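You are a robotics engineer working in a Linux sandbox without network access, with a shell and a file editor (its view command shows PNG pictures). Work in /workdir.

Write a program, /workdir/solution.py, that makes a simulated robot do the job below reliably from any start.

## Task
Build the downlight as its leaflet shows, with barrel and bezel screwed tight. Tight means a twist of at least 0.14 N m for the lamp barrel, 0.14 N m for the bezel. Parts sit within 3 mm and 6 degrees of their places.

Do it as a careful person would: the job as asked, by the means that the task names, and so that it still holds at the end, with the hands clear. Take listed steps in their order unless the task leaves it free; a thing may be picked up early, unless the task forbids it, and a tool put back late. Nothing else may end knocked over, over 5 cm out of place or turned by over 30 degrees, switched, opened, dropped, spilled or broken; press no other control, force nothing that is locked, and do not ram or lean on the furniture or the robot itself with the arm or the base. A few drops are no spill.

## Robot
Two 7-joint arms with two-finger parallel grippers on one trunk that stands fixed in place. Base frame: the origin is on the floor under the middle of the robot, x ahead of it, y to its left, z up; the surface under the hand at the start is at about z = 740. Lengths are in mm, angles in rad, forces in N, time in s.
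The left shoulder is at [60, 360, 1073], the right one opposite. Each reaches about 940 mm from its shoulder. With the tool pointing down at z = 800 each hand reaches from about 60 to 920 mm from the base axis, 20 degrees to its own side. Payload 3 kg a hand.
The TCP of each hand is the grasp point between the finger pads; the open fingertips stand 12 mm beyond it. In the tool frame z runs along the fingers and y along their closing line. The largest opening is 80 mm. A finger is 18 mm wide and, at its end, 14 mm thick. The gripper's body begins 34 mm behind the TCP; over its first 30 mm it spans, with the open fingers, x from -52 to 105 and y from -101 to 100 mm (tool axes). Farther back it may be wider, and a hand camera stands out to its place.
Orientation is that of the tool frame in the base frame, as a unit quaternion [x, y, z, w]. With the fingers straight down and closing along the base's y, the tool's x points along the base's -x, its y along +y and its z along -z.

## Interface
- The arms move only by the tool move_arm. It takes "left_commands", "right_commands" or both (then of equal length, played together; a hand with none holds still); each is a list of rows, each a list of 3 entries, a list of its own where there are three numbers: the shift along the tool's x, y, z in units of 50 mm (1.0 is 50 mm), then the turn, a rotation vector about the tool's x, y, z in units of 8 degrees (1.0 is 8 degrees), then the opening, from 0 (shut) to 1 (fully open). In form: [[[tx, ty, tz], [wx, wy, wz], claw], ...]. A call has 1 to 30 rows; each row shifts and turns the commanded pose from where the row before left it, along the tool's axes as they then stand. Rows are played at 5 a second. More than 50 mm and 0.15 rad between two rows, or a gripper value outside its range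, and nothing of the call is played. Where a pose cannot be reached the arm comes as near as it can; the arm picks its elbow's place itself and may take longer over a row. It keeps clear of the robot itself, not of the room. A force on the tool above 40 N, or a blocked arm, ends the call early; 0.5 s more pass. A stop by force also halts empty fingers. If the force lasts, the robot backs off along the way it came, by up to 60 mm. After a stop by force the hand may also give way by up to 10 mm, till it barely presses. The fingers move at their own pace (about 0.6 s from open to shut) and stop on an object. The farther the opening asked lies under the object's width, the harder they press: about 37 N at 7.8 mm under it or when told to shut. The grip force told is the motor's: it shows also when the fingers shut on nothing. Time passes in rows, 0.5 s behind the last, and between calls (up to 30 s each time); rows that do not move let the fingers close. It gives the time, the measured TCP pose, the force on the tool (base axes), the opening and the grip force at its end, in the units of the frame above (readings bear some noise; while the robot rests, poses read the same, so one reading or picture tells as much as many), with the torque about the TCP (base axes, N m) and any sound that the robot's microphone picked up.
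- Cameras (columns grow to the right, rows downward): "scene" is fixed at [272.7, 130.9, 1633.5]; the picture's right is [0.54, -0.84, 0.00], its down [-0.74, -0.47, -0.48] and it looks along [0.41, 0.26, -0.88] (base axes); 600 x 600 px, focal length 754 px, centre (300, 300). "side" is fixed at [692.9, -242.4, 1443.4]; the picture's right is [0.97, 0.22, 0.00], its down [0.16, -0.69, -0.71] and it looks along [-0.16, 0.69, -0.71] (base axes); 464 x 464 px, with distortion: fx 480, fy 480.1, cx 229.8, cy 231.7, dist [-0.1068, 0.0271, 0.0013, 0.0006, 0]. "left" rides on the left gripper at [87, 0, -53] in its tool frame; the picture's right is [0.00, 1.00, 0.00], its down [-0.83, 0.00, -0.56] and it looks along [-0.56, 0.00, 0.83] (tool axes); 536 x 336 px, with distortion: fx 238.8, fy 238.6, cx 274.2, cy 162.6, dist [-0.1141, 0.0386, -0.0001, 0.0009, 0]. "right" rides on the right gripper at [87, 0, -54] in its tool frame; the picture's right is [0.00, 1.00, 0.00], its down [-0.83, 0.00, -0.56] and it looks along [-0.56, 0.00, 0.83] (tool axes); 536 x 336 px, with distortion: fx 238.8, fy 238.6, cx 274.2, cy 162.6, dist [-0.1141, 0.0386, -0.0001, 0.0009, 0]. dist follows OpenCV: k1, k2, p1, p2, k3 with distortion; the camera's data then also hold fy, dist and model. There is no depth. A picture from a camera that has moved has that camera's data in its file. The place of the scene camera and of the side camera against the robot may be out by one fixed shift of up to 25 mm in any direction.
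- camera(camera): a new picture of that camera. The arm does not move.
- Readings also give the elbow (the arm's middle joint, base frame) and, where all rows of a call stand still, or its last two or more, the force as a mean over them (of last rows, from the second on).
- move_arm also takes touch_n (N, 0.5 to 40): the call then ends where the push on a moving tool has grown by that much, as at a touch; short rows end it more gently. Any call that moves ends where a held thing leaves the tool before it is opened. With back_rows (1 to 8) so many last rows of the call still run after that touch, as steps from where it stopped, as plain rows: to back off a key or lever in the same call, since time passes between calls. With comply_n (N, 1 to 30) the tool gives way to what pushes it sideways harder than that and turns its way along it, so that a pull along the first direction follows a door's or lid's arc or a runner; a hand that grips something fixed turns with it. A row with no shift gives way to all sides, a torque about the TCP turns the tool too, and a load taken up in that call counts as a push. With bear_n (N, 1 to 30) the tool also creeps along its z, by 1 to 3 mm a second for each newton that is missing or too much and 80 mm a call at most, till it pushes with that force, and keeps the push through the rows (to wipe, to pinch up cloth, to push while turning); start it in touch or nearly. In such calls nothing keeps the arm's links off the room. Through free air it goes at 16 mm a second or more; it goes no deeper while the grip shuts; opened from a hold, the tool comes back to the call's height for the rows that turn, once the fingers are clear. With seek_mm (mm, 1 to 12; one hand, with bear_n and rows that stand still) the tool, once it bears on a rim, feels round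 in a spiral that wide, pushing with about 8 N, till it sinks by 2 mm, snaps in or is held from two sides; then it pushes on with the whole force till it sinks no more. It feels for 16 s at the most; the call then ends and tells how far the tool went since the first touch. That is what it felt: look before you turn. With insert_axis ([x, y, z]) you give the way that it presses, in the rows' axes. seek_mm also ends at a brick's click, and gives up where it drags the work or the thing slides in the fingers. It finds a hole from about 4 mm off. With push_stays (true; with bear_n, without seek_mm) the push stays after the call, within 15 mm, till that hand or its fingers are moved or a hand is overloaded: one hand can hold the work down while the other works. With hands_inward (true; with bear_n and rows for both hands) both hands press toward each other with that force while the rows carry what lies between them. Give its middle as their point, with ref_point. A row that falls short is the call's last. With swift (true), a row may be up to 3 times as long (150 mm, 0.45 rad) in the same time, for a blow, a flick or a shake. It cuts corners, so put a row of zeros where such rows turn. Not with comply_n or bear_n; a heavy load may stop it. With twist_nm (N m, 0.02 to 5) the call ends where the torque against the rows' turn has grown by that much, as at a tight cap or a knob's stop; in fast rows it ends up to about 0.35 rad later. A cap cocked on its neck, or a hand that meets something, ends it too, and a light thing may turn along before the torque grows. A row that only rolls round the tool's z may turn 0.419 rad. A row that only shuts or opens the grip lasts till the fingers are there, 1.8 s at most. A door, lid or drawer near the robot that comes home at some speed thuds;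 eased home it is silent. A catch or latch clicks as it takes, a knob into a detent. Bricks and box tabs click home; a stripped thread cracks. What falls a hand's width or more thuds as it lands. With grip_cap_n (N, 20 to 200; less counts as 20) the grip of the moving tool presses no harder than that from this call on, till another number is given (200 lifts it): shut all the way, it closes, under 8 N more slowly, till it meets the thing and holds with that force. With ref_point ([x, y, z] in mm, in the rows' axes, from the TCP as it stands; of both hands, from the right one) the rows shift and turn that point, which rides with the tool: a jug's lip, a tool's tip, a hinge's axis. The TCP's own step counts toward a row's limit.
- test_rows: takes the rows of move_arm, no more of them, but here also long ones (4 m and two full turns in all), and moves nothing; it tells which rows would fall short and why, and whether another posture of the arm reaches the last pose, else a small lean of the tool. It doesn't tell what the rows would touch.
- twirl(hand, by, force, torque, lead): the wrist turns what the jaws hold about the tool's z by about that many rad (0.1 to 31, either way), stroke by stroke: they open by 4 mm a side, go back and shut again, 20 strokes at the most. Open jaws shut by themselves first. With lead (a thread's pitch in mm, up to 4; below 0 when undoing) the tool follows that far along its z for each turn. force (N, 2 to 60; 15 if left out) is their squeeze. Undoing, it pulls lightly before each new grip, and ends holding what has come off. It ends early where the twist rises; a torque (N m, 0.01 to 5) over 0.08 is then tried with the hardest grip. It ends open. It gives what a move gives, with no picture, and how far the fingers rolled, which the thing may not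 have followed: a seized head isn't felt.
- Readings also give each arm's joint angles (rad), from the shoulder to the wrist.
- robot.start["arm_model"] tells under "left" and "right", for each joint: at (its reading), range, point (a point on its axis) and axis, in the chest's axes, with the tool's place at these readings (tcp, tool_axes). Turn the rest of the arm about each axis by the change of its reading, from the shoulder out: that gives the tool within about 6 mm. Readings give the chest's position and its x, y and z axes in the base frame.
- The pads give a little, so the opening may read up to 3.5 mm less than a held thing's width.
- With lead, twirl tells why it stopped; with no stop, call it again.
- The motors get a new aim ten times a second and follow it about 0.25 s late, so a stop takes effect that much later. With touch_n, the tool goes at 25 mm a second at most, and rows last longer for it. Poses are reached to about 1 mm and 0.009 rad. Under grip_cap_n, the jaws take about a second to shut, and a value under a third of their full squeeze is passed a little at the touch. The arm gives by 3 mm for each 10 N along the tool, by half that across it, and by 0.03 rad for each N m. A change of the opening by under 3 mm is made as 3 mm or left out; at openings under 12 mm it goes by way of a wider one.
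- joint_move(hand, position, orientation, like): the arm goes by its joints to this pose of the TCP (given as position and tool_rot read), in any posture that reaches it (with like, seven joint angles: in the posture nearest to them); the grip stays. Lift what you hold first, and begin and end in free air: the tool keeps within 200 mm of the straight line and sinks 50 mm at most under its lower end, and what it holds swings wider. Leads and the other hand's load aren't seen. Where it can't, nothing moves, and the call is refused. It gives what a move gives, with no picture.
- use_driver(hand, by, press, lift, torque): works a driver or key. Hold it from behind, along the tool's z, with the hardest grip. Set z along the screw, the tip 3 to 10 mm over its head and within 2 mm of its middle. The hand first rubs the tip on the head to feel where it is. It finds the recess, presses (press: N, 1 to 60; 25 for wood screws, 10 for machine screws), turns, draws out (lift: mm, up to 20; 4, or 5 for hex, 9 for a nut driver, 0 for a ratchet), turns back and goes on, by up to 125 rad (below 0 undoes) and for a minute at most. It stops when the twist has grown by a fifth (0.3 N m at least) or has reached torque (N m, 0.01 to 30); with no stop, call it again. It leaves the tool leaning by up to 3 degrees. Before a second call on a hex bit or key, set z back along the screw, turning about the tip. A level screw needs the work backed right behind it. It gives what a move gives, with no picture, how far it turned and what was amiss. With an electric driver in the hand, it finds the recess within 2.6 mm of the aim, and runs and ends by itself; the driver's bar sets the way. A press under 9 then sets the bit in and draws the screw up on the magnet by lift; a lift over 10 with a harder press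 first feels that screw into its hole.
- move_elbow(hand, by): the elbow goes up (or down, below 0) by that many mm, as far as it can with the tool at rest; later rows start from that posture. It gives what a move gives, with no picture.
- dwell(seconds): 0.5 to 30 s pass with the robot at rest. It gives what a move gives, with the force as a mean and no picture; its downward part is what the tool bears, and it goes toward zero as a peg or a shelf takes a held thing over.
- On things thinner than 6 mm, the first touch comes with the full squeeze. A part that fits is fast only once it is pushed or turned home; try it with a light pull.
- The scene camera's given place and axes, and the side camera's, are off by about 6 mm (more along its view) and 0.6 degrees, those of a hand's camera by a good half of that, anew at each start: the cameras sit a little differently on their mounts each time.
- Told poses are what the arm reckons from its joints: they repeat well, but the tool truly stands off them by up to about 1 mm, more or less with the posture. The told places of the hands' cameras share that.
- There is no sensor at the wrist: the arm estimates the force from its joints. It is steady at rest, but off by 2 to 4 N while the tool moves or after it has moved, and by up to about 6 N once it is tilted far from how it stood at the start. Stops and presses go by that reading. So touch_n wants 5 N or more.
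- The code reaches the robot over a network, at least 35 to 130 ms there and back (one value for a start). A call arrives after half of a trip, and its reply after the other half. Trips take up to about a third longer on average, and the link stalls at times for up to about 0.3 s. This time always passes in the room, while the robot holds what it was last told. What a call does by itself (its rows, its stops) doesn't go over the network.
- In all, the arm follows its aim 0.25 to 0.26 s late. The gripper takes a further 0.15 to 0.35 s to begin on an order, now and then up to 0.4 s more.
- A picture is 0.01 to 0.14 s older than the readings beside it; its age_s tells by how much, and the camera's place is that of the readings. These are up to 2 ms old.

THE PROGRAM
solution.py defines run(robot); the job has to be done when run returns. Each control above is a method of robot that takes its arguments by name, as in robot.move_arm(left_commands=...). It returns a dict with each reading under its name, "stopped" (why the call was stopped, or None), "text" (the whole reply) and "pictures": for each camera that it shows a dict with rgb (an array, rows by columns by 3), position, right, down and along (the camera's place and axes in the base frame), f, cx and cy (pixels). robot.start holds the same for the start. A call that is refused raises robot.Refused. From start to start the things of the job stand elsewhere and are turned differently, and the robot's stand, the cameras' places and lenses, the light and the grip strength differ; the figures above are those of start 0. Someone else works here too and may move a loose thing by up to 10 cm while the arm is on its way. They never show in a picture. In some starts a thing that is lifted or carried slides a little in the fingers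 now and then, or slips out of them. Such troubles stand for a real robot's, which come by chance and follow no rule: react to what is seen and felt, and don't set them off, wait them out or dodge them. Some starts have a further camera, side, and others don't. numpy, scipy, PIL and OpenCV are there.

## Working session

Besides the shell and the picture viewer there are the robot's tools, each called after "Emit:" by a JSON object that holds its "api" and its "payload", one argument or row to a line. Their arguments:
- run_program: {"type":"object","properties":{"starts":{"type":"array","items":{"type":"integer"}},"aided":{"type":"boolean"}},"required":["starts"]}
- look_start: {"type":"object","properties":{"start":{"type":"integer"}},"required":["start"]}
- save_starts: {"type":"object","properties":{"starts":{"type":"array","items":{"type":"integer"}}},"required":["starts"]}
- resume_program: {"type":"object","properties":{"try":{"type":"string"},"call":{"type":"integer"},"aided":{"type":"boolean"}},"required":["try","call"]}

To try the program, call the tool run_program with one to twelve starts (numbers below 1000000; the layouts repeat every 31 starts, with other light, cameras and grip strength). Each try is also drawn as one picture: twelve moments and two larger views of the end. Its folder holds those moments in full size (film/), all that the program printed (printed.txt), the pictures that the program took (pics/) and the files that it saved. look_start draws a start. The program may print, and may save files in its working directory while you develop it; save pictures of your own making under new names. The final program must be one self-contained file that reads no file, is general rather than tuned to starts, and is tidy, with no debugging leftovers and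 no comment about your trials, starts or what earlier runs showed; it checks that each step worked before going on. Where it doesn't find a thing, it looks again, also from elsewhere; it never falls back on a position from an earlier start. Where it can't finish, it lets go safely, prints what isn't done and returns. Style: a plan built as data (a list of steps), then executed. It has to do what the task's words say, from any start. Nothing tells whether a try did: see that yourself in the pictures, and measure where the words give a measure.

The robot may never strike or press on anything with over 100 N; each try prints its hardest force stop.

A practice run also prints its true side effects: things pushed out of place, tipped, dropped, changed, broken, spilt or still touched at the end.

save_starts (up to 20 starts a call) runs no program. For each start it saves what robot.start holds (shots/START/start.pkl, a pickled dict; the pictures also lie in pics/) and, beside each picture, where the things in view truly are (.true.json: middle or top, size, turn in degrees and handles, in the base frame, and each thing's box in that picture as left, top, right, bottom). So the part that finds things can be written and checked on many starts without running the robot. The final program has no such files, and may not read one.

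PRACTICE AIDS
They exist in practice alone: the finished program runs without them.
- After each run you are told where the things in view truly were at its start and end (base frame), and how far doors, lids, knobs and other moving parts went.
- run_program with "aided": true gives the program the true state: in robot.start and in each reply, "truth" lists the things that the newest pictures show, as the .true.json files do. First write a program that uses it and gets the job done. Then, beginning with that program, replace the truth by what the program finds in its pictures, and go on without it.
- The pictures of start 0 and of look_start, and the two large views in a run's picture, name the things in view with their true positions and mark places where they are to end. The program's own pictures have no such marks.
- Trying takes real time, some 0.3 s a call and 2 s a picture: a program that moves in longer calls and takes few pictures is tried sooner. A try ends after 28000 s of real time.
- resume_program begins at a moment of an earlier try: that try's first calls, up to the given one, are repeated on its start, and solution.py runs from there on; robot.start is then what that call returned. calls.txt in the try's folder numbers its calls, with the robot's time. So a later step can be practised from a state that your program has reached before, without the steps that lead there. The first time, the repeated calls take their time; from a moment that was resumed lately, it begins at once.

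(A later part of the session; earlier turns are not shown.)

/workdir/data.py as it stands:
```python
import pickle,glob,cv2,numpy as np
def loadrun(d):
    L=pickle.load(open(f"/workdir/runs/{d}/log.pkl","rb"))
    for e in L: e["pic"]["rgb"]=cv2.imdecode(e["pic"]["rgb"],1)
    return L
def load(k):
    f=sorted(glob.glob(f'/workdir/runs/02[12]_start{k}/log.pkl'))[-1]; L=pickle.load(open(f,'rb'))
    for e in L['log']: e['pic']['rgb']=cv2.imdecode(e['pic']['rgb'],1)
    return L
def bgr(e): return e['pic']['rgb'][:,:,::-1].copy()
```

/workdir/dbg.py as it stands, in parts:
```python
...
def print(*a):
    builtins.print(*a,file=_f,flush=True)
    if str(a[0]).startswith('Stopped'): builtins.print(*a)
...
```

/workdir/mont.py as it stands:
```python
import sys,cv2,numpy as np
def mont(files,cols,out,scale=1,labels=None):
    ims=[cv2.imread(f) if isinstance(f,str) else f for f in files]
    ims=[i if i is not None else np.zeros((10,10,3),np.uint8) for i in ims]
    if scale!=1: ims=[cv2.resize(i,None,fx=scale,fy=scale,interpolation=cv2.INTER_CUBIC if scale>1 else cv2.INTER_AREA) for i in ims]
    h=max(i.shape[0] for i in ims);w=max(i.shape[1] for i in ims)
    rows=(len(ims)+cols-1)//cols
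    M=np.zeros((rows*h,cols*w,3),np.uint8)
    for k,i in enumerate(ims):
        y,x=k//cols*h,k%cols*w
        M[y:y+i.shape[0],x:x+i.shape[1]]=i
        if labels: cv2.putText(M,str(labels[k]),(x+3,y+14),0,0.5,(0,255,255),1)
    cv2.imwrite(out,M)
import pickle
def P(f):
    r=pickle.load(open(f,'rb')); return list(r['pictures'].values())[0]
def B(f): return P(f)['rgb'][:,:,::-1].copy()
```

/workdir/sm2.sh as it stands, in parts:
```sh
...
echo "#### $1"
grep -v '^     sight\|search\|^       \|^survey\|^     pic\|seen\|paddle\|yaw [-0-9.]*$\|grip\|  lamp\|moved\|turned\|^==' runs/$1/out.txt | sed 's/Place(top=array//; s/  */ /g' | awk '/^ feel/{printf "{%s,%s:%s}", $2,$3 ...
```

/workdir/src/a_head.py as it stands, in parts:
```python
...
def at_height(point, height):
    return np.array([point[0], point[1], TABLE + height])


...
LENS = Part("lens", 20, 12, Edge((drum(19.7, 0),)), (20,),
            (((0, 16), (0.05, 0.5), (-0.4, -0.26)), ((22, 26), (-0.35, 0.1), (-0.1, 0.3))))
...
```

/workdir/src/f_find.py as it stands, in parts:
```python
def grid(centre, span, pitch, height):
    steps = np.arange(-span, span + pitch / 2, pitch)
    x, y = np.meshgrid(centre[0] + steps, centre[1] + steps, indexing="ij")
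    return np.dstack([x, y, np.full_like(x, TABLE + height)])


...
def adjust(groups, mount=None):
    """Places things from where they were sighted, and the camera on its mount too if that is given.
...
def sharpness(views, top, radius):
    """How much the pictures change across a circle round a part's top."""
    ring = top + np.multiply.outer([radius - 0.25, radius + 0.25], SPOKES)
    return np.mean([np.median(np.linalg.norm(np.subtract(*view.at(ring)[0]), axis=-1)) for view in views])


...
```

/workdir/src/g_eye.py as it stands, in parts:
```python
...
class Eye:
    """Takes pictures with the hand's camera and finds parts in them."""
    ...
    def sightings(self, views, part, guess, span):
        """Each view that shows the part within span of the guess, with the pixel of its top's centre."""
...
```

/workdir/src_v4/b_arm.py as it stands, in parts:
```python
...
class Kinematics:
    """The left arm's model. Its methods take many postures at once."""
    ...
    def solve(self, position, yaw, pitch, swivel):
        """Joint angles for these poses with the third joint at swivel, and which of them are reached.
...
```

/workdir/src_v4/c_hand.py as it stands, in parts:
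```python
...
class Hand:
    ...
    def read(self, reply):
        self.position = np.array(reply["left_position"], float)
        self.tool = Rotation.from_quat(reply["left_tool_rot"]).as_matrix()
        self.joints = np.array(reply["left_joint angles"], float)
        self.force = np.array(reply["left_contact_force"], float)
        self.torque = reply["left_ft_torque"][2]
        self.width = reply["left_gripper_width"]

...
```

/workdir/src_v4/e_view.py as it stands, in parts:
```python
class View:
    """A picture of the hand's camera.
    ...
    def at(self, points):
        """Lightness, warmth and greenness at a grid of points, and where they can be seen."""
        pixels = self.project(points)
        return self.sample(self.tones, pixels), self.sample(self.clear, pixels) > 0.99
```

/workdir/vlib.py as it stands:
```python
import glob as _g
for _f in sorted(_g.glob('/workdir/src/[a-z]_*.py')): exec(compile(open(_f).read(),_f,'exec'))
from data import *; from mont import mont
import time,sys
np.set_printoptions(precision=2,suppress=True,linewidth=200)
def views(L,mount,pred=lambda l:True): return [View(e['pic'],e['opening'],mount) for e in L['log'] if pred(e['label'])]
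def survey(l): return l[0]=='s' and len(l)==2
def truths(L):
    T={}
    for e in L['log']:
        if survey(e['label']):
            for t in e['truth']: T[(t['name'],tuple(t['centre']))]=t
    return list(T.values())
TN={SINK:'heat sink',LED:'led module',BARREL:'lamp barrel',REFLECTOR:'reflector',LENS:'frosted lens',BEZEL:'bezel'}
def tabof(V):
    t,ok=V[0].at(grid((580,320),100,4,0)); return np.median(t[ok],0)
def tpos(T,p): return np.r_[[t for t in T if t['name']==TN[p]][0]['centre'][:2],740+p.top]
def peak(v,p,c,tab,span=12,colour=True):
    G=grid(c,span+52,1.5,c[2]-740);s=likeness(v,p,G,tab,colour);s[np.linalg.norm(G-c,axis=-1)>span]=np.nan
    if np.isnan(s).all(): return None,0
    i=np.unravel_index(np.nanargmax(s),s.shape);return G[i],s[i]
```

Emit:
{"api": "run_program", "payload": {
  "starts": [24,25,26,27],
  "aided": true
}}

```text
start 24: the program ran to its end; ended at 804 s after 622 calls; force stops 0; side effects: none; picture: runs/035_start24/film.png
truly, at the start (base frame, mm): heat sink middle [567.0, 479.0, 763.0], turned 126.0 degrees; led module middle [477.0, 433.0, 744.0], turned 34.0 degrees; spring clip middle [672.0, 373.0, 754.0], turned -97.0 degrees; spring clip middle [681.0, 449.0, 754.0], turned 83.0 degrees; reflector middle [562.0, 354.0, 750.0], turned -144.0 degrees; frosted lens middle [513.0, 228.0, 746.0], turned 157.0 degrees; lamp barrel middle [629.0, 186.0, 757.0], turned 101.0 degrees; bezel middle [683.0, 282.0, 750.0], turned -151.0 degrees; red plug middle [490.0, 28.0, 746.0], turned 90.0 degrees; blue plug middle [438.0, 28.0, 746.0], turned 90.0 degrees; green plug middle [542.0, 28.0, 746.0], turned 90.0 degrees; yellow plug middle [594.0, 28.0, 746.0], turned 90.0 degrees
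truly, at the end (base frame, mm): heat sink middle [567.0, 479.0, 763.0], turned 126.0 degrees; led module middle [472.0, 427.0, 744.0], turned 22.0 degrees; spring clip middle [672.0, 373.0, 754.0], turned -97.0 degrees; spring clip middle [681.0, 449.0, 754.0], turned 83.0 degrees; reflector middle [570.0, 346.0, 750.0], turned 168.0 degrees; frosted lens middle [490.0, 210.0, 746.0], turned 3.0 degrees; lamp barrel middle [597.0, 201.0, 757.0], turned 11.0 degrees; bezel middle [470.0, 326.0, 750.0], turned 155.0 degrees; downlight leaflet middle [875.0, 282.0, 873.0], turned -96.0 degrees; clip holder middle [676.0, 411.0, 748.0], turned -97.0 degrees; yellow plug middle [594.0, 28.0, 746.0], turned 90.0 degrees; green plug middle [542.0, 28.0, 746.0], turned 90.0 degrees; red plug middle [490.0, 28.0, 746.0], turned 90.0 degrees; blue plug middle [438.0, 28.0, 746.0], turned 90.0 degrees; brown mailer left inner wall middle [543.0, -527.0, 741.0], turned to 0.0 degrees (shut 90.0, open 0.0); brown mailer left wall top middle [543.0, -564.0, 741.0], turned to 0.0 degrees (shut 90.0, open 0.0)
truly, parts that move: socket lid turns from 0 (shut) to 115 (open) degrees: -0 at the start, -0 to -0 on the way, -0 at the end; brown mailer left inner wall turns from 90 (shut) to 0 (open) degrees: 0 at the start, 0 to 0 on the way, 0 at the end; brown mailer left wall top turns from 90 (shut) to 0 (open) degrees: 0 at the start, 0 to 0 on the way, 0 at the end
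Stopped: experiment over. Not done: end.

start 25: the program ran to its end; ended at 1419 s after 1119 calls; force stops 0; side effects: none; picture: runs/035_start25/film.png
truly, at the start (base frame, mm): heat sink middle [636.0, 271.0, 763.0], turned 32.0 degrees; led module middle [586.0, 579.0, 744.0], turned 21.0 degrees; spring clip middle [667.0, 373.0, 754.0], turned -130.0 degrees; spring clip middle [716.0, 432.0, 754.0], turned 50.0 degrees; reflector middle [544.0, 297.0, 750.0], turned 72.0 degrees; frosted lens middle [661.0, 158.0, 746.0], turned -48.0 degrees; lamp barrel middle [563.0, 373.0, 757.0], turned -123.0 degrees; bezel middle [471.0, 201.0, 750.0], turned -22.0 degrees; blue plug middle [438.0, 78.0, 746.0], turned 90.0 degrees; red plug middle [490.0, 78.0, 746.0], turned 90.0 degrees; green plug middle [542.0, 78.0, 746.0], turned 90.0 degrees; yellow plug middle [594.0, 78.0, 746.0], turned 90.0 degrees; clip holder middle [692.0, 402.0, 748.0], turned -130.0 degrees
truly, at the end (base frame, mm): heat sink middle [636.0, 271.0, 763.0], turned 32.0 degrees; led module middle [468.0, 452.0, 744.0], turned -72.0 degrees; spring clip middle [667.0, 373.0, 754.0], turned -130.0 degrees; spring clip middle [716.0, 432.0, 754.0], turned 50.0 degrees; reflector middle [461.0, 335.0, 750.0], turned 60.0 degrees; frosted lens middle [632.0, 503.0, 746.0], turned 177.0 degrees; lamp barrel middle [568.0, 430.0, 757.0], turned 51.0 degrees; bezel middle [503.0, 234.0, 750.0], turned 176.0 degrees; downlight leaflet middle [916.0, 361.0, 873.0], turned -99.0 degrees; clip holder middle [692.0, 402.0, 748.0], turned -130.0 degrees; yellow plug middle [594.0, 78.0, 746.0], turned 90.0 degrees; green plug middle [542.0, 78.0, 746.0], turned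 90.0 degrees; red plug middle [490.0, 78.0, 746.0], turned 90.0 degrees; brown mailer left inner wall middle [543.0, -477.0, 741.0], turned to 0.0 degrees (shut 90.0, open 0.0); blue plug middle [438.0, 78.0, 746.0], turned 90.0 degrees; brown mailer left wall top middle [543.0, -514.0, 741.0], turned to 0.0 degrees (shut 90.0, open 0.0)
truly, parts that move: brown mailer left inner wall turns from 90 (shut) to 0 (open) degrees: 0 at the start, 0 to 0 on the way, 0 at the end; brown mailer left wall top turns from 90 (shut) to 0 (open) degrees: 0 at the start, 0 to 0 on the way, 0 at the end; socket lid turns from 0 (shut) to 115 (open) degrees: -0 at the start, -0 to -0 on the way, -0 at the end; brown mailer left outer wall turns from 90 (shut) to 0 (open) degrees: -0 at the start, -0 to -0 on the way, -0 at the end
Stopped: experiment over. Not done: end.

start 26: the program ran to its end; ended at 1387 s after 1104 calls; force stops 0; side effects: none; picture: runs/035_start26/film.png
truly, at the start (base frame, mm): heat sink middle [519.0, 395.0, 763.0], turned -19.0 degrees; led module middle [416.0, 364.0, 744.0], turned -86.0 degrees; spring clip middle [657.0, 281.0, 754.0], turned -99.0 degrees; spring clip middle [668.0, 356.0, 754.0], turned 81.0 degrees; reflector middle [411.0, 43.0, 750.0], turned 80.0 degrees; frosted lens middle [665.0, 92.0, 746.0], turned -126.0 degrees; lamp barrel middle [535.0, 98.0, 757.0], turned -117.0 degrees; bezel middle [514.0, 263.0, 750.0], turned 51.0 degrees; yellow plug middle [544.0, -22.0, 746.0], turned 90.0 degrees; green plug middle [492.0, -22.0, 746.0], turned 90.0 degrees; red plug middle [440.0, -22.0, 746.0], turned 90.0 degrees; blue plug middle [388.0, -22.0, 746.0], turned 90.0 degrees
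truly, at the end (base frame, mm): heat sink middle [519.0, 395.0, 763.0], turned -19.0 degrees; led module middle [411.0, 216.0, 744.0], turned -51.0 degrees; spring clip middle [657.0, 281.0, 754.0], turned -99.0 degrees; spring clip middle [668.0, 356.0, 754.0], turned 81.0 degrees; reflector middle [412.0, 328.0, 750.0], turned -15.0 degrees; frosted lens middle [449.0, 105.0, 746.0], turned -111.0 degrees; lamp barrel middle [535.0, 153.0, 757.0], turned 103.0 degrees; bezel middle [531.0, 258.0, 750.0], turned 142.0 degrees; clip holder middle [662.0, 318.0, 748.0], turned -99.0 degrees; downlight leaflet middle [844.0, 296.0, 873.0], turned -97.0 degrees; yellow plug middle [544.0, -22.0, 746.0], turned 90.0 degrees; green plug middle [492.0, -22.0, 746.0], turned 90.0 degrees; red plug middle [440.0, -22.0, 746.0], turned 90.0 degrees; blue plug middle [388.0, -22.0, 746.0], turned 90.0 degrees; brown mailer left inner wall middle [493.0, -577.0, 741.0], turned to 0.0 degrees (shut 90.0, open 0.0); socket lid middle [672.0, -555.0, 794.0], turned to -0.0 degrees (shut 0.0, open 115.0)
truly, parts that move: brown mailer left inner wall turns from 90 (shut) to 0 (open) degrees: 0 at the start, 0 to 0 on the way, 0 at the end; socket lid turns from 0 (shut) to 115 (open) degrees: -0 at the start, -0 to -0 on the way, -0 at the end
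Stopped: experiment over. Not done: end.

start 27: the program ran to its end; ended at 88 s after 69 calls; force stops 0; side effects: none; picture: runs/035_start27/film.png
truly, at the start (base frame, mm): heat sink middle [552.0, 110.0, 763.0], turned -23.0 degrees; led module middle [708.0, 275.0, 744.0], turned -147.0 degrees; spring clip middle [644.0, 402.0, 754.0], turned -111.0 degrees; spring clip middle [672.0, 474.0, 754.0], turned 69.0 degrees; reflector middle [711.0, 125.0, 750.0], turned 31.0 degrees; frosted lens middle [518.0, 459.0, 746.0], turned -24.0 degrees; lamp barrel middle [631.0, 292.0, 757.0], turned 12.0 degrees; bezel middle [505.0, 205.0, 750.0], turned -57.0 degrees; yellow plug middle [594.0, -22.0, 746.0], turned 90.0 degrees; green plug middle [542.0, -22.0, 746.0], turned 90.0 degrees; red plug middle [490.0, -22.0, 746.0], turned 90.0 degrees; blue plug middle [438.0, -22.0, 746.0], turned 90.0 degrees; clip holder middle [658.0, 438.0, 748.0], turned -111.0 degrees; wiring chart middle [957.0, -215.0, 933.0], turned -90.0 degrees
truly, at the end (base frame, mm): heat sink middle [552.0, 110.0, 763.0], turned -23.0 degrees; led module middle [501.0, 329.0, 744.0], turned -148.0 degrees; spring clip middle [644.0, 402.0, 754.0], turned -111.0 degrees; spring clip middle [672.0, 474.0, 754.0], turned 69.0 degrees; reflector middle [711.0, 125.0, 750.0], turned 31.0 degrees; frosted lens middle [518.0, 459.0, 746.0], turned -24.0 degrees; lamp barrel middle [631.0, 292.0, 757.0], turned 12.0 degrees; bezel middle [505.0, 205.0, 750.0], turned -57.0 degrees; clip holder middle [658.0, 438.0, 748.0], turned -111.0 degrees; red plug middle [490.0, -22.0, 746.0], turned 90.0 degrees; green plug middle [542.0, -22.0, 746.0], turned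 90.0 degrees; blue plug middle [438.0, -22.0, 746.0], turned 90.0 degrees; yellow plug middle [594.0, -22.0, 746.0], turned 90.0 degrees; downlight leaflet middle [904.0, 252.0, 873.0], turned -84.0 degrees; brown mailer left inner wall middle [543.0, -577.0, 741.0], turned to 0.0 degrees (shut 90.0, open 0.0)
truly, parts that move: brown mailer left inner wall turns from 90 (shut) to 0 (open) degrees: 0 at the start, 0 to 0 on the way, 0 at the end
Stopped: no clear way for the arm. Not done: flip; flip; flip; flip; flip; end.
```

```bash
cd /workdir && for s in 24 25 26 27; do echo "#### $s"; grep -E '^(FLIP|RIGHTED|LOST|examined|seize|lay down|Stopped|take)|upright\?|stray|grip|STOP|travel gap' runs/035_start$s/out.txt | sed 's/Place(top=array//; s/  */ /g; s/lie=Lie(height=[0-9]*, tilt=0, //' | cut -c1-130 | head -${N:-75}; done
```

```text
#### 24
take LED module [ 0. 0. -0.5]
 grip [-0.66 -0.1 0.5 ] 32.6
FLIP LED module over
lay down [453. 427. 740.] [ 0. 0. -0.5]
 grip [ 0.4 -0.1 0.08] 32.7
 grip [-0.2 -0.1 0. ] 32.9
LOST overturned on purpose
 stray 0.57 [455. 426. 754.]
 upright? 0 3 [0. 0. 0.] False
examined LED module ([451.04, 427.99, 747.5 ]), yaw=20.8126281884024, roll=180))
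seize LED module 0 [ 0. 0. -0.5] 32.9 13.5
 grip [-0.34 0.81 0.2 ] 33.0
lay down [453. 427. 740.] [ 0. 0. -0.5]
 grip [0.2 0.4 0.48] 32.7
 grip [-0.8 0. 0.6] 32.8
 STOP move_arm stopped in row 2 (left hand): the held thing left the tool; the commanded pose is now the measured one time_s: 277.
LOST the LED module slips out of the fingers
 upright? 3 3 [0.05 0.16 1.39] False
examined LED module ([471.97, 426.98, 747.5 ]), yaw=0.0, roll=0))
RIGHTED LED module ([471.97, 426.98, 747.5 ]), yaw=0.0, roll=0))
take barrel [ 0. 0. -0.5]
 grip [-0.13 -0.16 -0.3 ] 47.0
FLIP barrel over
lay down [603. 202. 740.] [-90. 0. -0.5]
 grip [-0.1 0.3 -0.3] 47.1
LOST the barrel slips out of the fingers
 STOP move_arm stopped in row 1 (left hand): the held thing left the tool; the commanded pose is now the measured one time_s: 349.
 upright? 3 3 [ 0. -0.18 0.84] False
examined barrel ([596.87, 201.48, 774. ]), yaw=0.0, roll=0))
RIGHTED barrel ([596.87, 201.48, 774. ]), yaw=0.0, roll=0))
take reflector [45. 0. -0.5]
 grip [0.06 0.67 0.2 ] 37.8
FLIP reflector over
lay down [553. 352. 740.] [-120. 0. -0.5]
 STOP joint_move stopped (left hand): the held thing left the tool; the commanded pose is now the measured one time_s: 397.4 left_
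LOST the reflector slips out of the fingers
 upright? 3 3 [-0.26 -0.11 0.9 ] False
examined reflector ([570.02, 345.81, 760. ]), yaw=0.0, roll=0))
RIGHTED reflector ([570.02, 345.81, 760. ]), yaw=0.0, roll=0))
take lens [ 0. 0. -0.5]
 grip [-0.73 0.17 0.1 ] 38.2
FLIP lens over
lay down [478. 227. 740.] [-45. 0. -0.5]
 grip [ 0.3 0.2 -0.72] 38.1
 grip [ 0.3 -0.1 0.1] 38.4
LOST overturned on purpose
 upright? 3 3 [-0.74 -0.16 -1.65] False
examined lens ([489.98, 210.44, 752. ]), yaw=0.0, roll=0))
RIGHTED lens ([489.98, 210.44, 752. ]), yaw=0.0, roll=0))
take bezel [60. 0. -0.5]
 grip [ 0.72 0.81 -0.1 ] 58.9
FLIP bezel over
 grip [0.2 0.7 0.4] 58.9
 travel gap 14.6 None [453. 327. 806. -15. -89. -0.5]
LOST overturned on purpose
 upright? 3 3 [ 0.76 1.11 -7.42] False
examined bezel ([464.15, 321.62, 761. ]), yaw=16.505762453044824, roll=180))
seize bezel 0 [ 0. 0. -0.5] 59.2 21
 grip [ 0.75 -0.22 -0.2 ] 50.0
lay down [453. 327. 740.] [-15. 0. -0.5]
 grip [ 0.3 -0.3 0. ] 49.7
 STOP move_arm stopped in row 2 (left hand): the held thing left the tool; the commanded pose is now the measured one time_s: 688.
LOST the bezel slips out of the fingers
 upright? 3 3 [ 0.83 -0.15 -6.67] False
examined bezel ([450.67, 322.31, 761. ]), yaw=-7.013717470739344, roll=180))
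seize bezel 0 [ 0. 0. -0.5] 59.2 21
 grip [-0.27 0.49 0.4 ] 49.9
lay down [453. 327. 740.] [-15. 0. -0.5]
 grip [0.2 0.3 0. ] 50.0
 upright? 3 3 [15.67 0.47 -0.09] False
examined bezel ([469.47, 326.27, 761. ]), yaw=0.0, roll=0))
RIGHTED bezel ([469.47, 326.27, 761. ]), yaw=0.0, roll=0))
Stopped: experiment over. Not done: end.
#### 25
take LED module [90. 10. -0.5]
 grip [-0.2 0.82 -0.08] 33.1
FLIP LED module over
lay down [467.5 454. 740. ] [ 0. 10. -0.5]
 grip [0.4 0.4 0.38] 33.1
 grip [ 0.6 -0.2 0.1] 32.9
LOST overturned on purpose
 stray 0.57 [473.5 454. 754. ]
 upright? 0 3 [0. 0. 0.] False
examined LED module ([471.16, 455.05, 747.5 ]), yaw=28.541304385765347, roll=180))
seize LED module 0 [ 0. 0. -0.5] 32.9 13.5
 grip [ 0.24 -0.45 0.3 ] 32.7
lay down [467.5 454. 740. ] [ 0. 0. -0.5]
 grip [0.5 0.1 0.18] 32.7
 grip [-0.3 0.8 0.1] 33.0
 upright? 3 3 [ 1.97 -2.1 1.25] False
examined LED module ([469.07, 451.5 , 747.5 ]), yaw=0.0, roll=0))
RIGHTED LED module ([469.07, 451.5 , 747.5 ]), yaw=0.0, roll=0))
take barrel [-60. 0. -0.5]
 grip [0.22 0.23 0.1 ] 47.6
FLIP barrel over
lay down [567.5 429. 740. ] [-60. 0. -0.5]
 grip [ 0.2 -0.4 0.2] 47.9
 grip [-0.5 0.1 0. ] 47.2
LOST overturned on purpose
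 upright? 3 3 [-0.03 -0.12 1.14] True
examined barrel ([568.13, 428.9 , 774. ]), yaw=-9.496127636713789, roll=180))
seize barrel 0 [ 0. 0. -0.5] 47.7 17.0
 grip [-0.73 0.5 -0.5 ] 48.0
lay down [567.5 429. 740. ] [15. 0. -0.5]
 grip [-0.1 0.7 0.4] 48.0
 grip [-0.2 -0.3 -0.6] 47.4
 upright? 3 3 [ 1.28 -0.38 1.39] False
examined barrel ([568.88, 429.92, 774. ]), yaw=0.0, roll=0))
RIGHTED barrel ([568.88, 429.92, 774. ]), yaw=0.0, roll=0))
take reflector [ 0. 0. -0.5]
 grip [-0.34 0.46 0.3 ] 37.8
FLIP reflector over
lay down [467.5 329. 740. ] [-45. 0. -0.5]
 grip [ 0.2 0.2 -0.82] 38.1
 grip [0. 0. 0.7] 38.9
LOST overturned on purpose
 stray 0.68 [473.5 334. 754. ]
 upright? 0 3 [0. 0. 0.] False
examined reflector ([470.65, 332.72, 760. ]), yaw=14.952494115211257, roll=180))
seize reflector 0 [ 0. 0. -0.5] 38.9 13.5
 grip [-0.75 -0.42 -0.1 ] 38.0
lay down [467.5 329. 740. ] [-45. 0. -0.5]
 grip [ 0.2 0.7 -0.22] 38.0
 grip [ 0.5 -0.3 0.2] 38.0
 upright? 3 3 [-5.55 5.26 0.64] False
examined reflector ([461.55, 334.26, 760. ]), yaw=0.0, roll=0))
RIGHTED reflector ([461.55, 334.26, 760. ]), yaw=0.0, roll=0))
take lens [-15. 0. -0.5]
 grip [-0.1 0.29 -0.1 ] 38.4
FLIP lens over
lay down [617.5 504. 740. ] [-15. 0. -0.5]
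 grip [-0.1 -0.6 -0.42] 38.5
 grip [ 0.5 -0.1 0.4] 38.6
LOST overturned on purpose
 upright? 3 3 [ 0.21 0.5 -1.59] False
examined lens ([632.75, 502.83, 752. ]), yaw=0.0, roll=0))
RIGHTED lens ([632.75, 502.83, 752. ]), yaw=0.0, roll=0))
take bezel [ 0. 0. -0.5]
 grip [-0.02 0.18 -0.1 ] 59.2
FLIP bezel over
 grip [0.2 0.5 0.3] 59.3
 travel gap 14.9 None [ 517.5 254. 806. -135. -89. -0.5]
LOST overturned on purpose
 upright? 0 3 [0. 0. 0.] False
examined bezel ([508.34, 246.74, 761. ]), yaw=13.572850901076496, roll=180))
seize bezel 0 [ 0. 0. -0.5] 59.2 21
 grip [-0.24 -0.04 0.4 ] 0.0
LOST the bezel is not between the fingers
 upright? 1 3 [-0.37 6.2 0. ] False
#### 26
take LED module [ 0. 0. -0.5]
 grip [-0.65 -0.27 -0.2 ] 32.9
FLIP LED module over
lay down [413.01 204. 740. ] [-60. 0. -0.5]
 grip [-0.71 -0.2 -0.42] 32.7
 grip [ 0.59 -0.4 0.1 ] 32.9
LOST overturned on purpose
 stray 0.61 [412.01 210. 754. ]
 upright? 0 3 [0. 0. 0.] False
examined LED module ([409.84, 209.64, 747.5 ]), yaw=45.31988670388023, roll=180))
seize LED module 0 [ 0. 0. -0.5] 32.9 13.5
 grip [0.06 0.16 0.3 ] 32.7
lay down [413.01 204. 740. ] [-60. 0. -0.5]
 grip [ 0.09 -0.7 0.78] 32.7
 grip [ 0.09 -0.2 -0.3 ] 32.9
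 upright? 3 3 [-1.06 11.21 0.9 ] False
examined LED module ([411.14, 215.71, 747.5 ]), yaw=0.0, roll=0))
RIGHTED LED module ([411.14, 215.71, 747.5 ]), yaw=0.0, roll=0))
take barrel [90. 0. -0.5]
 grip [ 0.34 0.57 -0.2 ] 47.5
FLIP barrel over
lay down [538.01 154. 740. ] [ 0. 0. -0.5]
 grip [ 0.49 0.4 -0.1 ] 47.8
 grip [-0.41 -0.4 0. ] 47.2
LOST overturned on purpose
 upright? 3 3 [ 0.23 -0.04 0.64] True
examined barrel ([539.23, 153.47, 774. ]), yaw=3.5263896500123018, roll=180))
seize barrel 0 [ 0. 0. -0.5] 47.7 17.0
 grip [-0.43 0.53 -0.3 ] 47.2
lay down [538.01 154. 740. ] [ 0. 0. -0.5]
 grip [-0.41 0.2 -0.1 ] 47.2
 grip [0.99 0.1 0.6 ] 47.2
 upright? 3 3 [-1.64 0.25 0.19] False
examined barrel ([536.36, 153.95, 774. ]), yaw=0.0, roll=0))
RIGHTED barrel ([536.36, 153.95, 774. ]), yaw=0.0, roll=0))
take reflector [-90. 20. -0.5]
 grip [-0.11 0.65 0.55] 37.8
FLIP reflector over
lay down [413.01 329. 740. ] [-120. 20. -0.5]
 grip [-0.61 -0.3 0.48] 38.3
 STOP joint_move stopped (left hand): the held thing left the tool; the commanded pose is now the measured one time_s: 564.5 left_
LOST the reflector slips out of the fingers
 stray 0.57 [445.01 345. 754. ]
 upright? 0 3 [0. 0. 0.] False
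examined reflector ([445.82, 345.78, 760. ]), yaw=200.65603436900096, roll=90))
seize reflector 0 [20.66 10. -0.5 ] 38.9 20
 grip [ 0.18 -0.68 -0.18] 38.6
lay down [413.01 329. 740. ] [-120. 10. -0.5]
 grip [-0.41 -0.7 -0.5 ] 38.9
 upright? 1 3 [-3.67 -4.29 -0. ] False
examined reflector ([410.13, 325.03, 760. ]), yaw=15.66850758844085, roll=180))
seize reflector 0 [ 0. 0. -0.5] 38.9 13.5
 grip [ 0.67 0.77 -0.7 ] 39.2
lay down [413.01 329. 740. ] [-120. 0. -0.5]
 STOP joint_move stopped (left hand): the held thing left the tool; the commanded pose is now the measured one time_s: 691.2 left_
LOST the reflector slips out of the fingers
 stray 0.67 [415.01 327. 754. ]
 upright? 1 3 [-1.1 3.25 0. ] False
examined reflector ([414.05, 331.71, 760. ]), yaw=8.497299382716049, roll=180))
seize reflector 0 [ 0. 0. -0.5] 38.9 13.5
 grip [0.75 0.49 0. ] 38.9
lay down [413.01 329. 740. ] [-120. 0. -0.5]
 grip [-0.01 0.8 -0.22] 38.9
 STOP move_arm stopped in row 2 (left hand): the force on the tool changed by as much as was asked; the commanded pose now lies on
LOST something is in the way to the reflector
 stray 0.59 [406.01 342. 754. ]
 upright? 0 3 [0. 0. 0.] False
examined reflector ([405.24, 341.61, 760. ]), yaw=63.405110394164986, roll=90))
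seize reflector 0 [63.41 0. -0.5 ] 38.9 20
 grip [-0.44 0.79 0.1 ] 38.1
lay down [413.01 329. 740. ] [-120. 0. -0.5]
 travel gap 13.2 None [ 413.01 329. 845. -120. 0. -0.5 ]
 STOP move_arm stopped in row 2 (left hand): the force on the tool changed by as much as was asked; the commanded pose now lies on
LOST something is in the way to the reflector
 stray 0.6 [433.01 318. 754. ]
#### 27
take LED module [ 0. 0. -0.5]
 grip [-0.18 0.57 -0.5 ] 32.9
FLIP LED module over
lay down [501.98 329. 740. ] [ 0. 0. -0.5]
 travel gap -100.0 -0.9 [501.98 329. 815. 0. 28. -0.5 ]
Stopped: no clear way for the arm. Not done: flip; flip; flip; flip; flip; end.
```

```bash
cd /workdir && for s in 25 26; do echo "#### $s"; grep -E '^(FLIP|RIGHTED|LOST|examined|seize|lay down|Stopped|take)|upright\?|stray|grip|STOP|travel gap' runs/035_start$s/out.txt | sed 's/Place(top=array//; s/  */ /g; s/lie=Lie(height=[0-9]*, tilt=0, //' | cut -c1-110 | tail -n +76; done; echo; sed -n '/FLIP bezel/,$p' runs/035_start25/out.txt | grep -E 'pic|search bezel|examined|seize|LOST' | cut -c1-150 | head -40; tail -12 runs/035_start27/out.txt | cut -c1-160; cat show.py calls.py
```

```text
#### 25
examined bezel ([566.47, 262.87, 761. ]), yaw=4.583540492528257, roll=180))
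seize bezel 0 [ 0. 10. -0.5] 59.2 21
 grip [0.03 0.43 0.02] 50.2
lay down [517.5 254. 740. ] [-135. 10. -0.5]
 grip [ 0. -0.5 -0.5] 57.8
LOST the bezel is not between the fingers
 upright? 1 3 [-4.15 2.21 0. ] False
examined bezel ([518.2 , 254.73, 761. ]), yaw=12.463697059327842, roll=180))
seize bezel 0 [ 0. 0. -0.5] 59.2 21
 grip [-0.3 -0.23 -0.6 ] 49.7
lay down [517.5 254. 740. ] [-135. 0. -0.5]
 grip [ 0.6 0.2 -0.1] 57.8
LOST the bezel is not between the fingers
 upright? 0 3 [0. 0. 0.] False
examined bezel ([518.07, 254.64, 761. ]), yaw=12.503400157655907, roll=180))
seize bezel 0 [ 0. 0. -0.5] 59.2 21
 grip [ 0.33 0.16 -0.7 ] 49.7
lay down [517.5 254. 740. ] [-135. 0. -0.5]
 grip [-0.4 -0.4 0.8] 54.0
LOST the bezel is not between the fingers
 upright? 0 3 [0. 0. 0.] False
examined bezel ([519.92, 253.95, 761. ]), yaw=17.79060378412704, roll=180))
seize bezel 0 [ 0. 0. -0.5] 59.2 21
 grip [-0.52 -0.35 -0.1 ] 49.7
lay down [517.5 254. 740. ] [-135. 0. -0.5]
 grip [-0.3 0.7 -0.5] 57.8
LOST the bezel is not between the fingers
 upright? 0 3 [0. 0. 0.] False
examined bezel ([517.31, 254.67, 761. ]), yaw=4.52517795973148, roll=180))
seize bezel 0 [ 0. 0. -0.5] 59.2 21
 grip [-0.01 -0.07 -0.7 ] 49.7
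lay down [517.5 254. 740. ] [-135. 0. -0.5]
 grip [0.2 0. 0.8] 49.6
 upright? 3 3 [-13.41 -19.89 -0.1 ] False
examined bezel ([503.89, 233.91, 761. ]), yaw=0.0, roll=0))
RIGHTED bezel ([503.89, 233.91, 761. ]), yaw=0.0, roll=0))
Stopped: experiment over. Not done: end.
#### 26
 upright? 0 3 [0. 0. 0.] False
examined reflector ([433.79, 319.65, 760. ]), yaw=60.34195448577134, roll=90))
seize reflector 0 [60.34 0. -0.5 ] 38.9 20
 grip [ 0.61 -0.45 -0.3 ] 37.5
lay down [413.01 329. 740. ] [-120. 0. -0.5]
 grip [-0.01 -0.3 0.3 ] 38.1
 upright? 3 3 [-1.11 -0.25 0.83] False
examined reflector ([411.69, 327.95, 760. ]), yaw=0.0, roll=0))
RIGHTED reflector ([411.69, 327.95, 760. ]), yaw=0.0, roll=0))
take lens [-45. 0. -0.5]
 grip [-0.05 -0.01 -0.6 ] 38.3
FLIP lens over
lay down [413.01 129. 740. ] [-30. 0. -0.9]
 grip [-0.51 -0.3 -0.32] 38.3
 grip [-0.31 -0.6 -0.6 ] 38.6
LOST overturned on purpose
 upright? 3 3 [ 0.07 0.12 -2.14] False
examined lens ([420.02, 121.72, 752. ]), yaw=39.14913620473929, roll=180))
seize lens 0 [-30. 0. -0.5] 38.5 13.5
 grip [-0.72 0.18 0. ] 38.3
lay down [413.01 129. 740. ] [-30. 0. -0.9]
 grip [-0.21 -0.2 -0.32] 38.1
 grip [-0.61 0.6 0.1 ] 0.0
LOST the lens is not between the fingers
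 upright? 3 3 [-0.04 -0.15 -0.25] False
examined lens ([448.39, 105.67, 752. ]), yaw=0.0, roll=0))
RIGHTED lens ([448.39, 105.67, 752. ]), yaw=0.0, roll=0))
take bezel [-45. 0. -0.5]
 grip [-0.4 -0.69 -0.3 ] 59.1
FLIP bezel over
 grip [-0.11 -0.1 0.1 ] 58.9
 travel gap 5.7 None [ 538.01 279. 806. -120. -89. -0.5 ]
LOST overturned on purpose
 upright? 1 3 [-3.2 -1.61 0. ] False
examined bezel ([511.52, 275.23, 761. ]), yaw=-21.038964997830632, roll=180))
seize bezel 0 [45. 0. -0.5] 59.2 21
 grip [-0.02 0.07 0.3 ] 49.7
lay down [538.01 279. 740. ] [-120. 0. -0.5]
 grip [0.39 0.1 0. ] 49.7
 upright? 3 3 [ -8.5 -19.9 -0. ] False
examined bezel ([530.4, 258.5, 761. ]), yaw=0.0, roll=0))
RIGHTED bezel ([530.4, 258.5, 761. ]), yaw=0.0, roll=0))
Stopped: experiment over. Not done: end.

LOST overturned on purpose
     pic 64 call 763 ('sink', 636, 271, 763, 32, 0)
     pic 65 call 767 ('sink', 636, 271, 763, 32, 0)
     pic 66 call 770 ('sink', 636, 271, 763, 32, 0)
     pic 67 call 774 ('sink', 636, 271, 763, 32, 0)
   search bezel 0.5 [509.5 247.  761. ]
     pic 68 call 777 ('sink', 636, 271, 763, 32, 0)
     pic 69 call 780 ('sink', 636, 271, 763, 32, 0)
     pic 70 call 783 ('sink', 636, 271, 763, 32, 0)
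examined bezel Place(top=array([508.34, 246.74, 761.  ]), yaw=13.572850901076496, lie=Lie(height=0, tilt=0, roll=180))
seize bezel 0 [ 0.   0.  -0.5] 59.2 21
LOST the bezel is not between the fingers
     pic 71 call 795 ('sink', 636, 271, 763, 32, 0)
     pic 72 call 799 ('sink', 636, 271, 763, 32, 0)
     pic 73 call 802 ('sink', 636, 271, 763, 32, 0)
     pic 74 call 806 ('sink', 636, 271, 763, 32, 0)
   search bezel 0.52 [565. 262. 761.]
     pic 75 call 809 ('sink', 636, 271, 763, 32, 0)
     pic 76 call 812 ('sink', 636, 271, 763, 32, 0)
     pic 77 call 815 ('sink', 636, 271, 763, 32, 0)
examined bezel Place(top=array([566.47, 262.87, 761.  ]), yaw=4.583540492528257, lie=Lie(height=0, tilt=0, roll=180))
seize bezel 0 [ 0.  10.  -0.5] 59.2 21
LOST the bezel is not between the fingers
     pic 78 call 852 ('sink', 636, 271, 763, 32, 0)
     pic 79 call 856 ('sink', 636, 271, 763, 32, 0)
     pic 80 call 859 ('sink', 636, 271, 763, 32, 0)
     pic 81 call 863 ('sink', 636, 271, 763, 32, 0)
   search bezel 0.5 [520. 253. 761.]
     pic 82 call 866 ('sink', 636, 271, 763, 32, 0)
     pic 83 call 869 ('sink', 636, 271, 763, 32, 0)
     pic 84 call 872 ('sink', 636, 271, 763, 32, 0)
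examined bezel Place(top=array([518.2 , 254.73, 761.  ]), yaw=12.463697059327842, lie=Lie(height=0, tilt=0, roll=180))
seize bezel 0 [ 0.   0.  -0.5] 59.2 21
LOST the bezel is not between the fingers
     pic 85 call 911 ('sink', 636, 271, 763, 32, 0)
     pic 86 call 915 ('sink', 636, 271, 763, 32, 0)
     pic 87 call 918 ('sink', 636, 271, 763, 32, 0)
     pic 88 call 922 ('sink', 636, 271, 763, 32, 0)
   search bezel 0.5 [518.5 254.5 761. ]
     pic 89 call 925 ('sink', 636, 271, 763, 32, 0)
       2.6 [-0.58 -0.1  -2.3 ] [ 0.6 -0.2 -0.7]
       3.8 [-0.58  0.   -3.4 ] [ 0.1  0.1 -0.5]
       5.0 [-0.78  0.1  -4.3 ] [ 0.4 -0.4 -0.5]
       6.2 [-0.58 -0.2  -6.  ] [ 0.8  0.3 -0.4]
       7.4 [-0.28 -0.1  -6.9 ] [ 0.6  0.1 -0.6]
       8.6 [-0.38  0.   -8.1 ] [ 0.   0.1 -0.4]
       9.8 [-0.68 -0.4  -9.4 ] [ 0.6 -0.2 -0.5]
       11.0 [-0.68 -0.4  -9.9 ] [ 0.4 -0.5  1.5]
       12.2 [-0.68 -0.4  -9.9 ] [-0.5 -0.4  5.2]
   travel gap -100.0 -0.9 [501.98 329.   815.     0.    28.    -0.5 ]
Stopped: no clear way for the arm. Not done: flip; flip; flip; flip; flip; end.
     pic 15 call 68 ('sink', 552, 110, 763, -23, 0)
# montage of pictures of a run: show.py run k k k
from data import *; import sys
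from mont import mont
L=loadrun(sys.argv[1]); ims=[]
for k in sys.argv[2:]:
    im=bgr(L[int(k)]); cv2.putText(im,k,(5,25),0,.8,(0,0,255),2); ims.append(im)
while len(ims)%3: ims.append(ims[0]*0)
cv2.imwrite('pics/show.png',np.vstack([np.hstack(ims[i:i+3]) for i in range(0,len(ims),3)]))
# prints calls a..b of a run
import pickle,sys,numpy as np
from scipy.spatial.transform import Rotation as R
np.set_printoptions(precision=1,suppress=True,linewidth=200)
st,C=pickle.load(open(f'/workdir/runs/{sys.argv[1]}/calls.pkl','rb'))
for i in range(int(sys.argv[2]),int(sys.argv[3])):
    n,k,r=C[i]
    if 'left_position' not in r: print(i+1,n); continue
    T=R.from_quat(r['left_tool_rot']).as_matrix(); yaw=np.degrees(np.arctan2(-T[0,1],T[1,1]))
    h=np.array([np.cos(np.radians(yaw)),np.sin(np.radians(yaw)),0]); p=np.degrees(np.arctan2(T[:,2]@h,-T[2,2]))
    print(i+1,n,np.array(r['left_position']),round(yaw),round(p),r['left_gripper_width'],np.array(r['left_contact_force']),np.array(r['left_elbow']),r.get('stopped') or '',r.get('sound') or '')
```

```bash
cd /workdir && python3 show.py 035_start25 64 68 69 70 71 75; python3 calls.py 035_start25 778 792; python3 - <<'EOF'
from vlib import *
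import pickle
L=loadrun('035_start25')
for k in (63,64,67,68,70,71,75): print(k,[(t['centre'],t['tilt']) for t in L[k]['truth'] if t['name']=='bezel'])
st,C=pickle.load(open('runs/035_start27/calls.pkl','rb'))
print(C[-4][2]['left_joint angles'],C[-4][2]['left_position'])
K=Kinematics(st); print(K.range)
for z in (755,770,785,815,830,845):
  for p in (10,20,28):
    q,ok=K.solve(np.array([502,329,z.__float__()]),0,p,-0.5); print(z,p,q[0],ok)
EOF
```

```text
779 joint_move [534.7 246.2 836.3] 0 0 80.0 [-0.3 -0.5  0.4] [ 204.9  269.8 1351.9]  
780 camera
781 joint_move [521.6 258.8 836.1] 48 0 80.0 [-1.1  0.1  0.1] [ 200.   282.  1358.1]  
782 joint_move [506.7 271.  835.9] 95 0 80.0 [-0.9  0.   2.1] [ 192.9  292.  1363.9]  
783 camera
784 move_arm [506.7 271.  835.8] 95 0 77.0 [-1.  -0.5  2.1] [ 192.8  291.9 1362.8]  
785 joint_move [507.4 258.5 821.1] 47 0 77.0 [-0.2 -0.4  0. ] [ 203.   278.  1355.1]  
786 joint_move [508.9 246.5 805.9] 0 0 77.0 [ 0.9 -0.8 -0.8] [ 211.2  257.9 1343.9]  
787 move_arm [507.4 246.8 805.7] 0 0 77.0 [-0.2 -0.7 -0.5] [ 211.2  257.9 1343.9]  
788 move_arm [508.  246.6 761.3] 0 0 77.0 [ 0.5  0.1 -0.3] [ 243.1  244.  1317.1]  
789 move_arm [508.1 246.7 761.4] 0 0 0.0 [ 0.3  0.1 -0.6] [ 243.2  244.1 1317.8]  
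790 move_arm [508.1 246.7 761.4] 0 0 77.5 [ 0.5  0.2 -0.6] [ 243.2  244.1 1317.8]  
791 move_arm [508.7 247.2 890. ] 0 0 77.5 [-0.3 -0.2 -1.4] [ 157.   316.1 1381.7]  
792 move_arm [508.8 247.5 889.8] 0 0 77.5 [ 0.  -0.8 -1.8] [ 157.   316.1 1381.7]  
63 [([471.0, 201.0, 750.0], 0)]
64 [([508.0, 246.0, 750.0], 180)]
67 [([508.0, 246.0, 750.0], 180)]
68 [([508.0, 246.0, 750.0], 180)]
70 [([508.0, 246.0, 750.0], 180)]
71 [([565.0, 262.0, 750.0], 180)]
75 [([565.0, 262.0, 750.0], 180)]
[0.417, 0.461, -0.244, 2.508, 0.539, 0.215, -0.332] [501.3, 328.6, 753.1]
[[-2.86  2.86]
 [-1.73  1.73]
 [-2.86  2.86]
 [ 0.1   3.04]
 [-2.86  2.86]
 [-0.58  3.12]
 [-3.65  2.08]]
755 10 [ 0.81  0.56 -0.5   2.45  1.47  0.19 -1.05] [ True]
755 20 [ 0.81  0.59 -0.5   2.37  2.17  0.16 -1.74] [ True]
755 28 [ 0.74  0.56 -0.5   2.36  2.7   0.21 -2.32] [ True]
770 10 [ 0.8   0.5  -0.5   2.49  1.35  0.18 -0.97] [ True]
770 20 [ 0.81  0.54 -0.5   2.4   2.11  0.13 -1.69] [ True]
770 28 [ 0.73  0.51 -0.5   2.37  2.69  0.18 -2.33] [ True]
785 10 [ 0.79  0.44 -0.5   2.53  1.22  0.16 -0.86] [ True]
785 20 [ 0.81  0.49 -0.5   2.43  2.03  0.1  -1.62] [ True]
785 28 [ 0.73  0.47 -0.5   2.38  2.67  0.14 -2.33] [ True]
815 10 [ 0.74  0.31 -0.5   2.61  0.84  0.13 -0.56] [ True]
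815 20 [ 0.45  0.33 -0.5   2.71 -0.65 -0.26  0.66] [ True]
815 28 [ 0.53  0.4  -0.5   2.78 -0.28 -0.5   0.4 ] [False]
830 10 [ 0.7   0.23 -0.5   2.65  0.6   0.13 -0.37] [ True]
830 20 [ 0.82  0.32 -0.5   2.53  1.68  0.03 -1.3 ] [ True]
830 28 [ 0.54  0.33 -0.5   2.8  -0.25 -0.45  0.35] [ True]
845 10 [ 0.65  0.17 -0.5   2.68  0.35  0.15 -0.18] [ True]
845 20 [ 0.82  0.25 -0.5   2.59  1.47  0.   -1.12] [ True]
845 28 [ 0.54  0.26 -0.5   2.82 -0.21 -0.4   0.3 ] [ True]
```

View /workdir/pics/show.png

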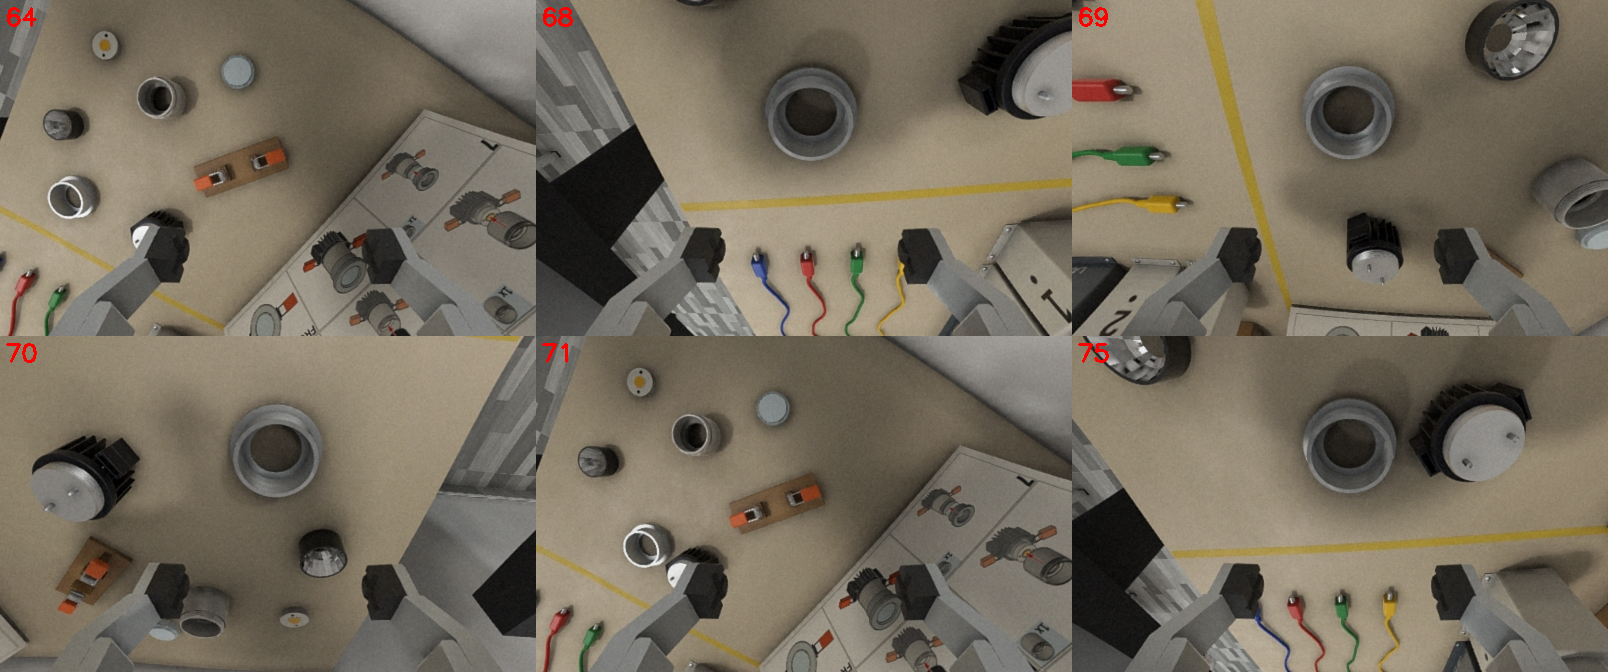

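```bash
cd /workdir && cat > t56.py <<'EOF'
from flipdata import *
import vlib,pickle,glob; vlib.print=lambda *a:None
for run in ['035_start24','035_start25','035_start26','032_start20']:
    L=loadrun(run); txt=open(f'/workdir/runs/{run}/out.txt').read()
    m=re.findall(r'mount .*?\[(.*?)\] \[(.*?)\]',txt)[-1]; mount=np.array(m[0].split(),float); shift=np.array(m[1].split(),float)
    def V(k):
        v=View(L[k]['pic'],L[k]['opening'],mount); v.place=v.place-shift; return v
    t,ok=V(0).at(grid((580,320),100,4,0)); eye=Eye(None); eye.table=np.median(t[ok],0)
    sets=[]
    for mm in re.finditer(r'examined lens',txt): sets.append([int(k) for k in re.findall(r'pic (\d+) call',txt[:mm.start()])][-3:])
    for mm in re.finditer(r'take lens|FLIP lens\n',txt):
        ks=[int(k) for k in re.findall(r'pic (\d+) call',txt[mm.start():])][:2]; sets.append(ks[:1]); sets.append(ks[1:])
    if run[:3]=='032': sets.append([int(k) for k in re.findall(r'pic (\d+) call',txt.split('VIEWS lens')[1])][:3])
    for ks in sets:
        t=[t for t in L[ks[0]]['truth'] if t['name']=='frosted lens'][0]; vs=[V(k) for k in ks]
        g=at_height(t['centre'],12); S=eye.sightings(vs,LENS,g,22); top=adjust([(g,S)])[0]
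        print(run,t['tilt'],len(ks),(top-g).round(1),' '.join(f'{sharpness(vs,top,r)*1000:3.0f}' for r in np.arange(15,22.1,.5)))
print('r',np.arange(15,22.1,.5))
for f in sorted(glob.glob('runs/03[01]_*/calls.pkl')+glob.glob('runs/02[89]_*/calls.pkl')):
    st,C=pickle.load(open(f,'rb')); q=np.array([r['left_joint angles'] for n,k,r in C if 'left_position' in r])
    print(f[5:-10],np.sort(q[:,5])[:4],(q[:,5]<0.2).sum())
EOF
python3 t56.py
```

```text
035_start24 180 3 [-0.2  1.2 -4.4]   7   9   9  12  15  19  30  36  48  59  71  74  68  58  48
035_start24 0 1 [-0.2  0.2  0. ]   3   3   4   3   4   6  14  34  61  83  96  88  57  38  27
035_start24 0 1 [-0.9  0.3  0. ]   6   5   5   5   6   6   9  29  72 115 128  87  48  26  22
035_start25 180 3 [ 0.8 -0.2 -1.6]  10  12  24  20  35  38  22  21  57 112 123  78  39  32  32
035_start25 0 1 [0.1 0.2 0. ]   6   6   6   6   6   6  10  24  64 127 150 130  75  40  36
035_start25 0 1 [0.4 0.3 0. ]   8   9   9   9   8   9  11  16  49 128 174 125  52  30  31
035_start26 180 3 [ 0.1  0.7 -2.1]   8  11  21  18  32  34  20  22  51  91 105  70  40  27  25
035_start26 0 3 [-0.6  0.7 -0.2]   6   6   6   6   7   7   9  17  57 128 160 107  49  31  27
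035_start26 0 1 [-0.7  0.9  0. ]   7   5   6   6   6   9  12  32  81 130 158 122  82  45  49
035_start26 0 1 [-1.   1.3 -0. ]   7   8   8   8   8  10  12  26  77 159 182 113  46  33  39
032_start20 0 1 [-0.1 -0.9  0. ]   4   4   4   5   4   6  11  31  65 107 123 101  60  31  25
032_start20 0 1 [-0.4 -1.1  0. ]   6   7   6   6   6   6  11  25  72 122 127  91  37  28  27
032_start20 0 1 [-0.1 -0.9  0. ]   4   4   4   5   4   6  11  31  65 107 123 101  60  31  25
032_start20 0 1 [-0.4 -1.1  0. ]   6   7   6   6   6   6  11  25  72 122 127  91  37  28  27
032_start20 180 3 [ 0.8 -0.4 -3.1]   8   9  11  18  33  34  30  35  60  89 100  88  60  39  34
r [15.  15.5 16.  16.5 17.  17.5 18.  18.5 19.  19.5 20.  20.5 21.  21.5 22. ]
028_start3 [0.39 0.39 0.39 0.39] 0
028_start4 [0.31 0.31 0.35 0.37] 0
028_start5 [0.6  0.6  0.63 0.63] 0
028_start7 [0.53 0.53 0.54 0.54] 0
028_start8 [0.22 0.22 0.26 0.28] 0
029_start3 [-0.03 -0.03 -0.    0.09] 11
029_start4 [0.05 0.19 0.24 0.29] 2
029_start5 [-0.36 -0.36 -0.32 -0.18] 6
029_start8 [0.14 0.14 0.14 0.14] 33
030_start13 [0.24 0.24 0.28 0.33] 0
030_start14 [0.04 0.04 0.1  0.15] 12
030_start15 [0.03 0.03 0.06 0.06] 16
030_start16 [0.05 0.05 0.05 0.05] 178
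030_start17 [0.19 0.19 0.24 0.28] 2
030_start18 [0.55 0.56 0.56 0.58] 0
030_start19 [0.43 0.44 0.44 0.46] 0
030_start9 [0.09 0.09 0.15 0.2 ] 3
031_start14 [0.04 0.05 0.11 0.14] 9
031_start21 [0.09 0.09 0.09 0.1 ] 316
031_start23 [0.6  0.6  0.63 0.66] 0
```

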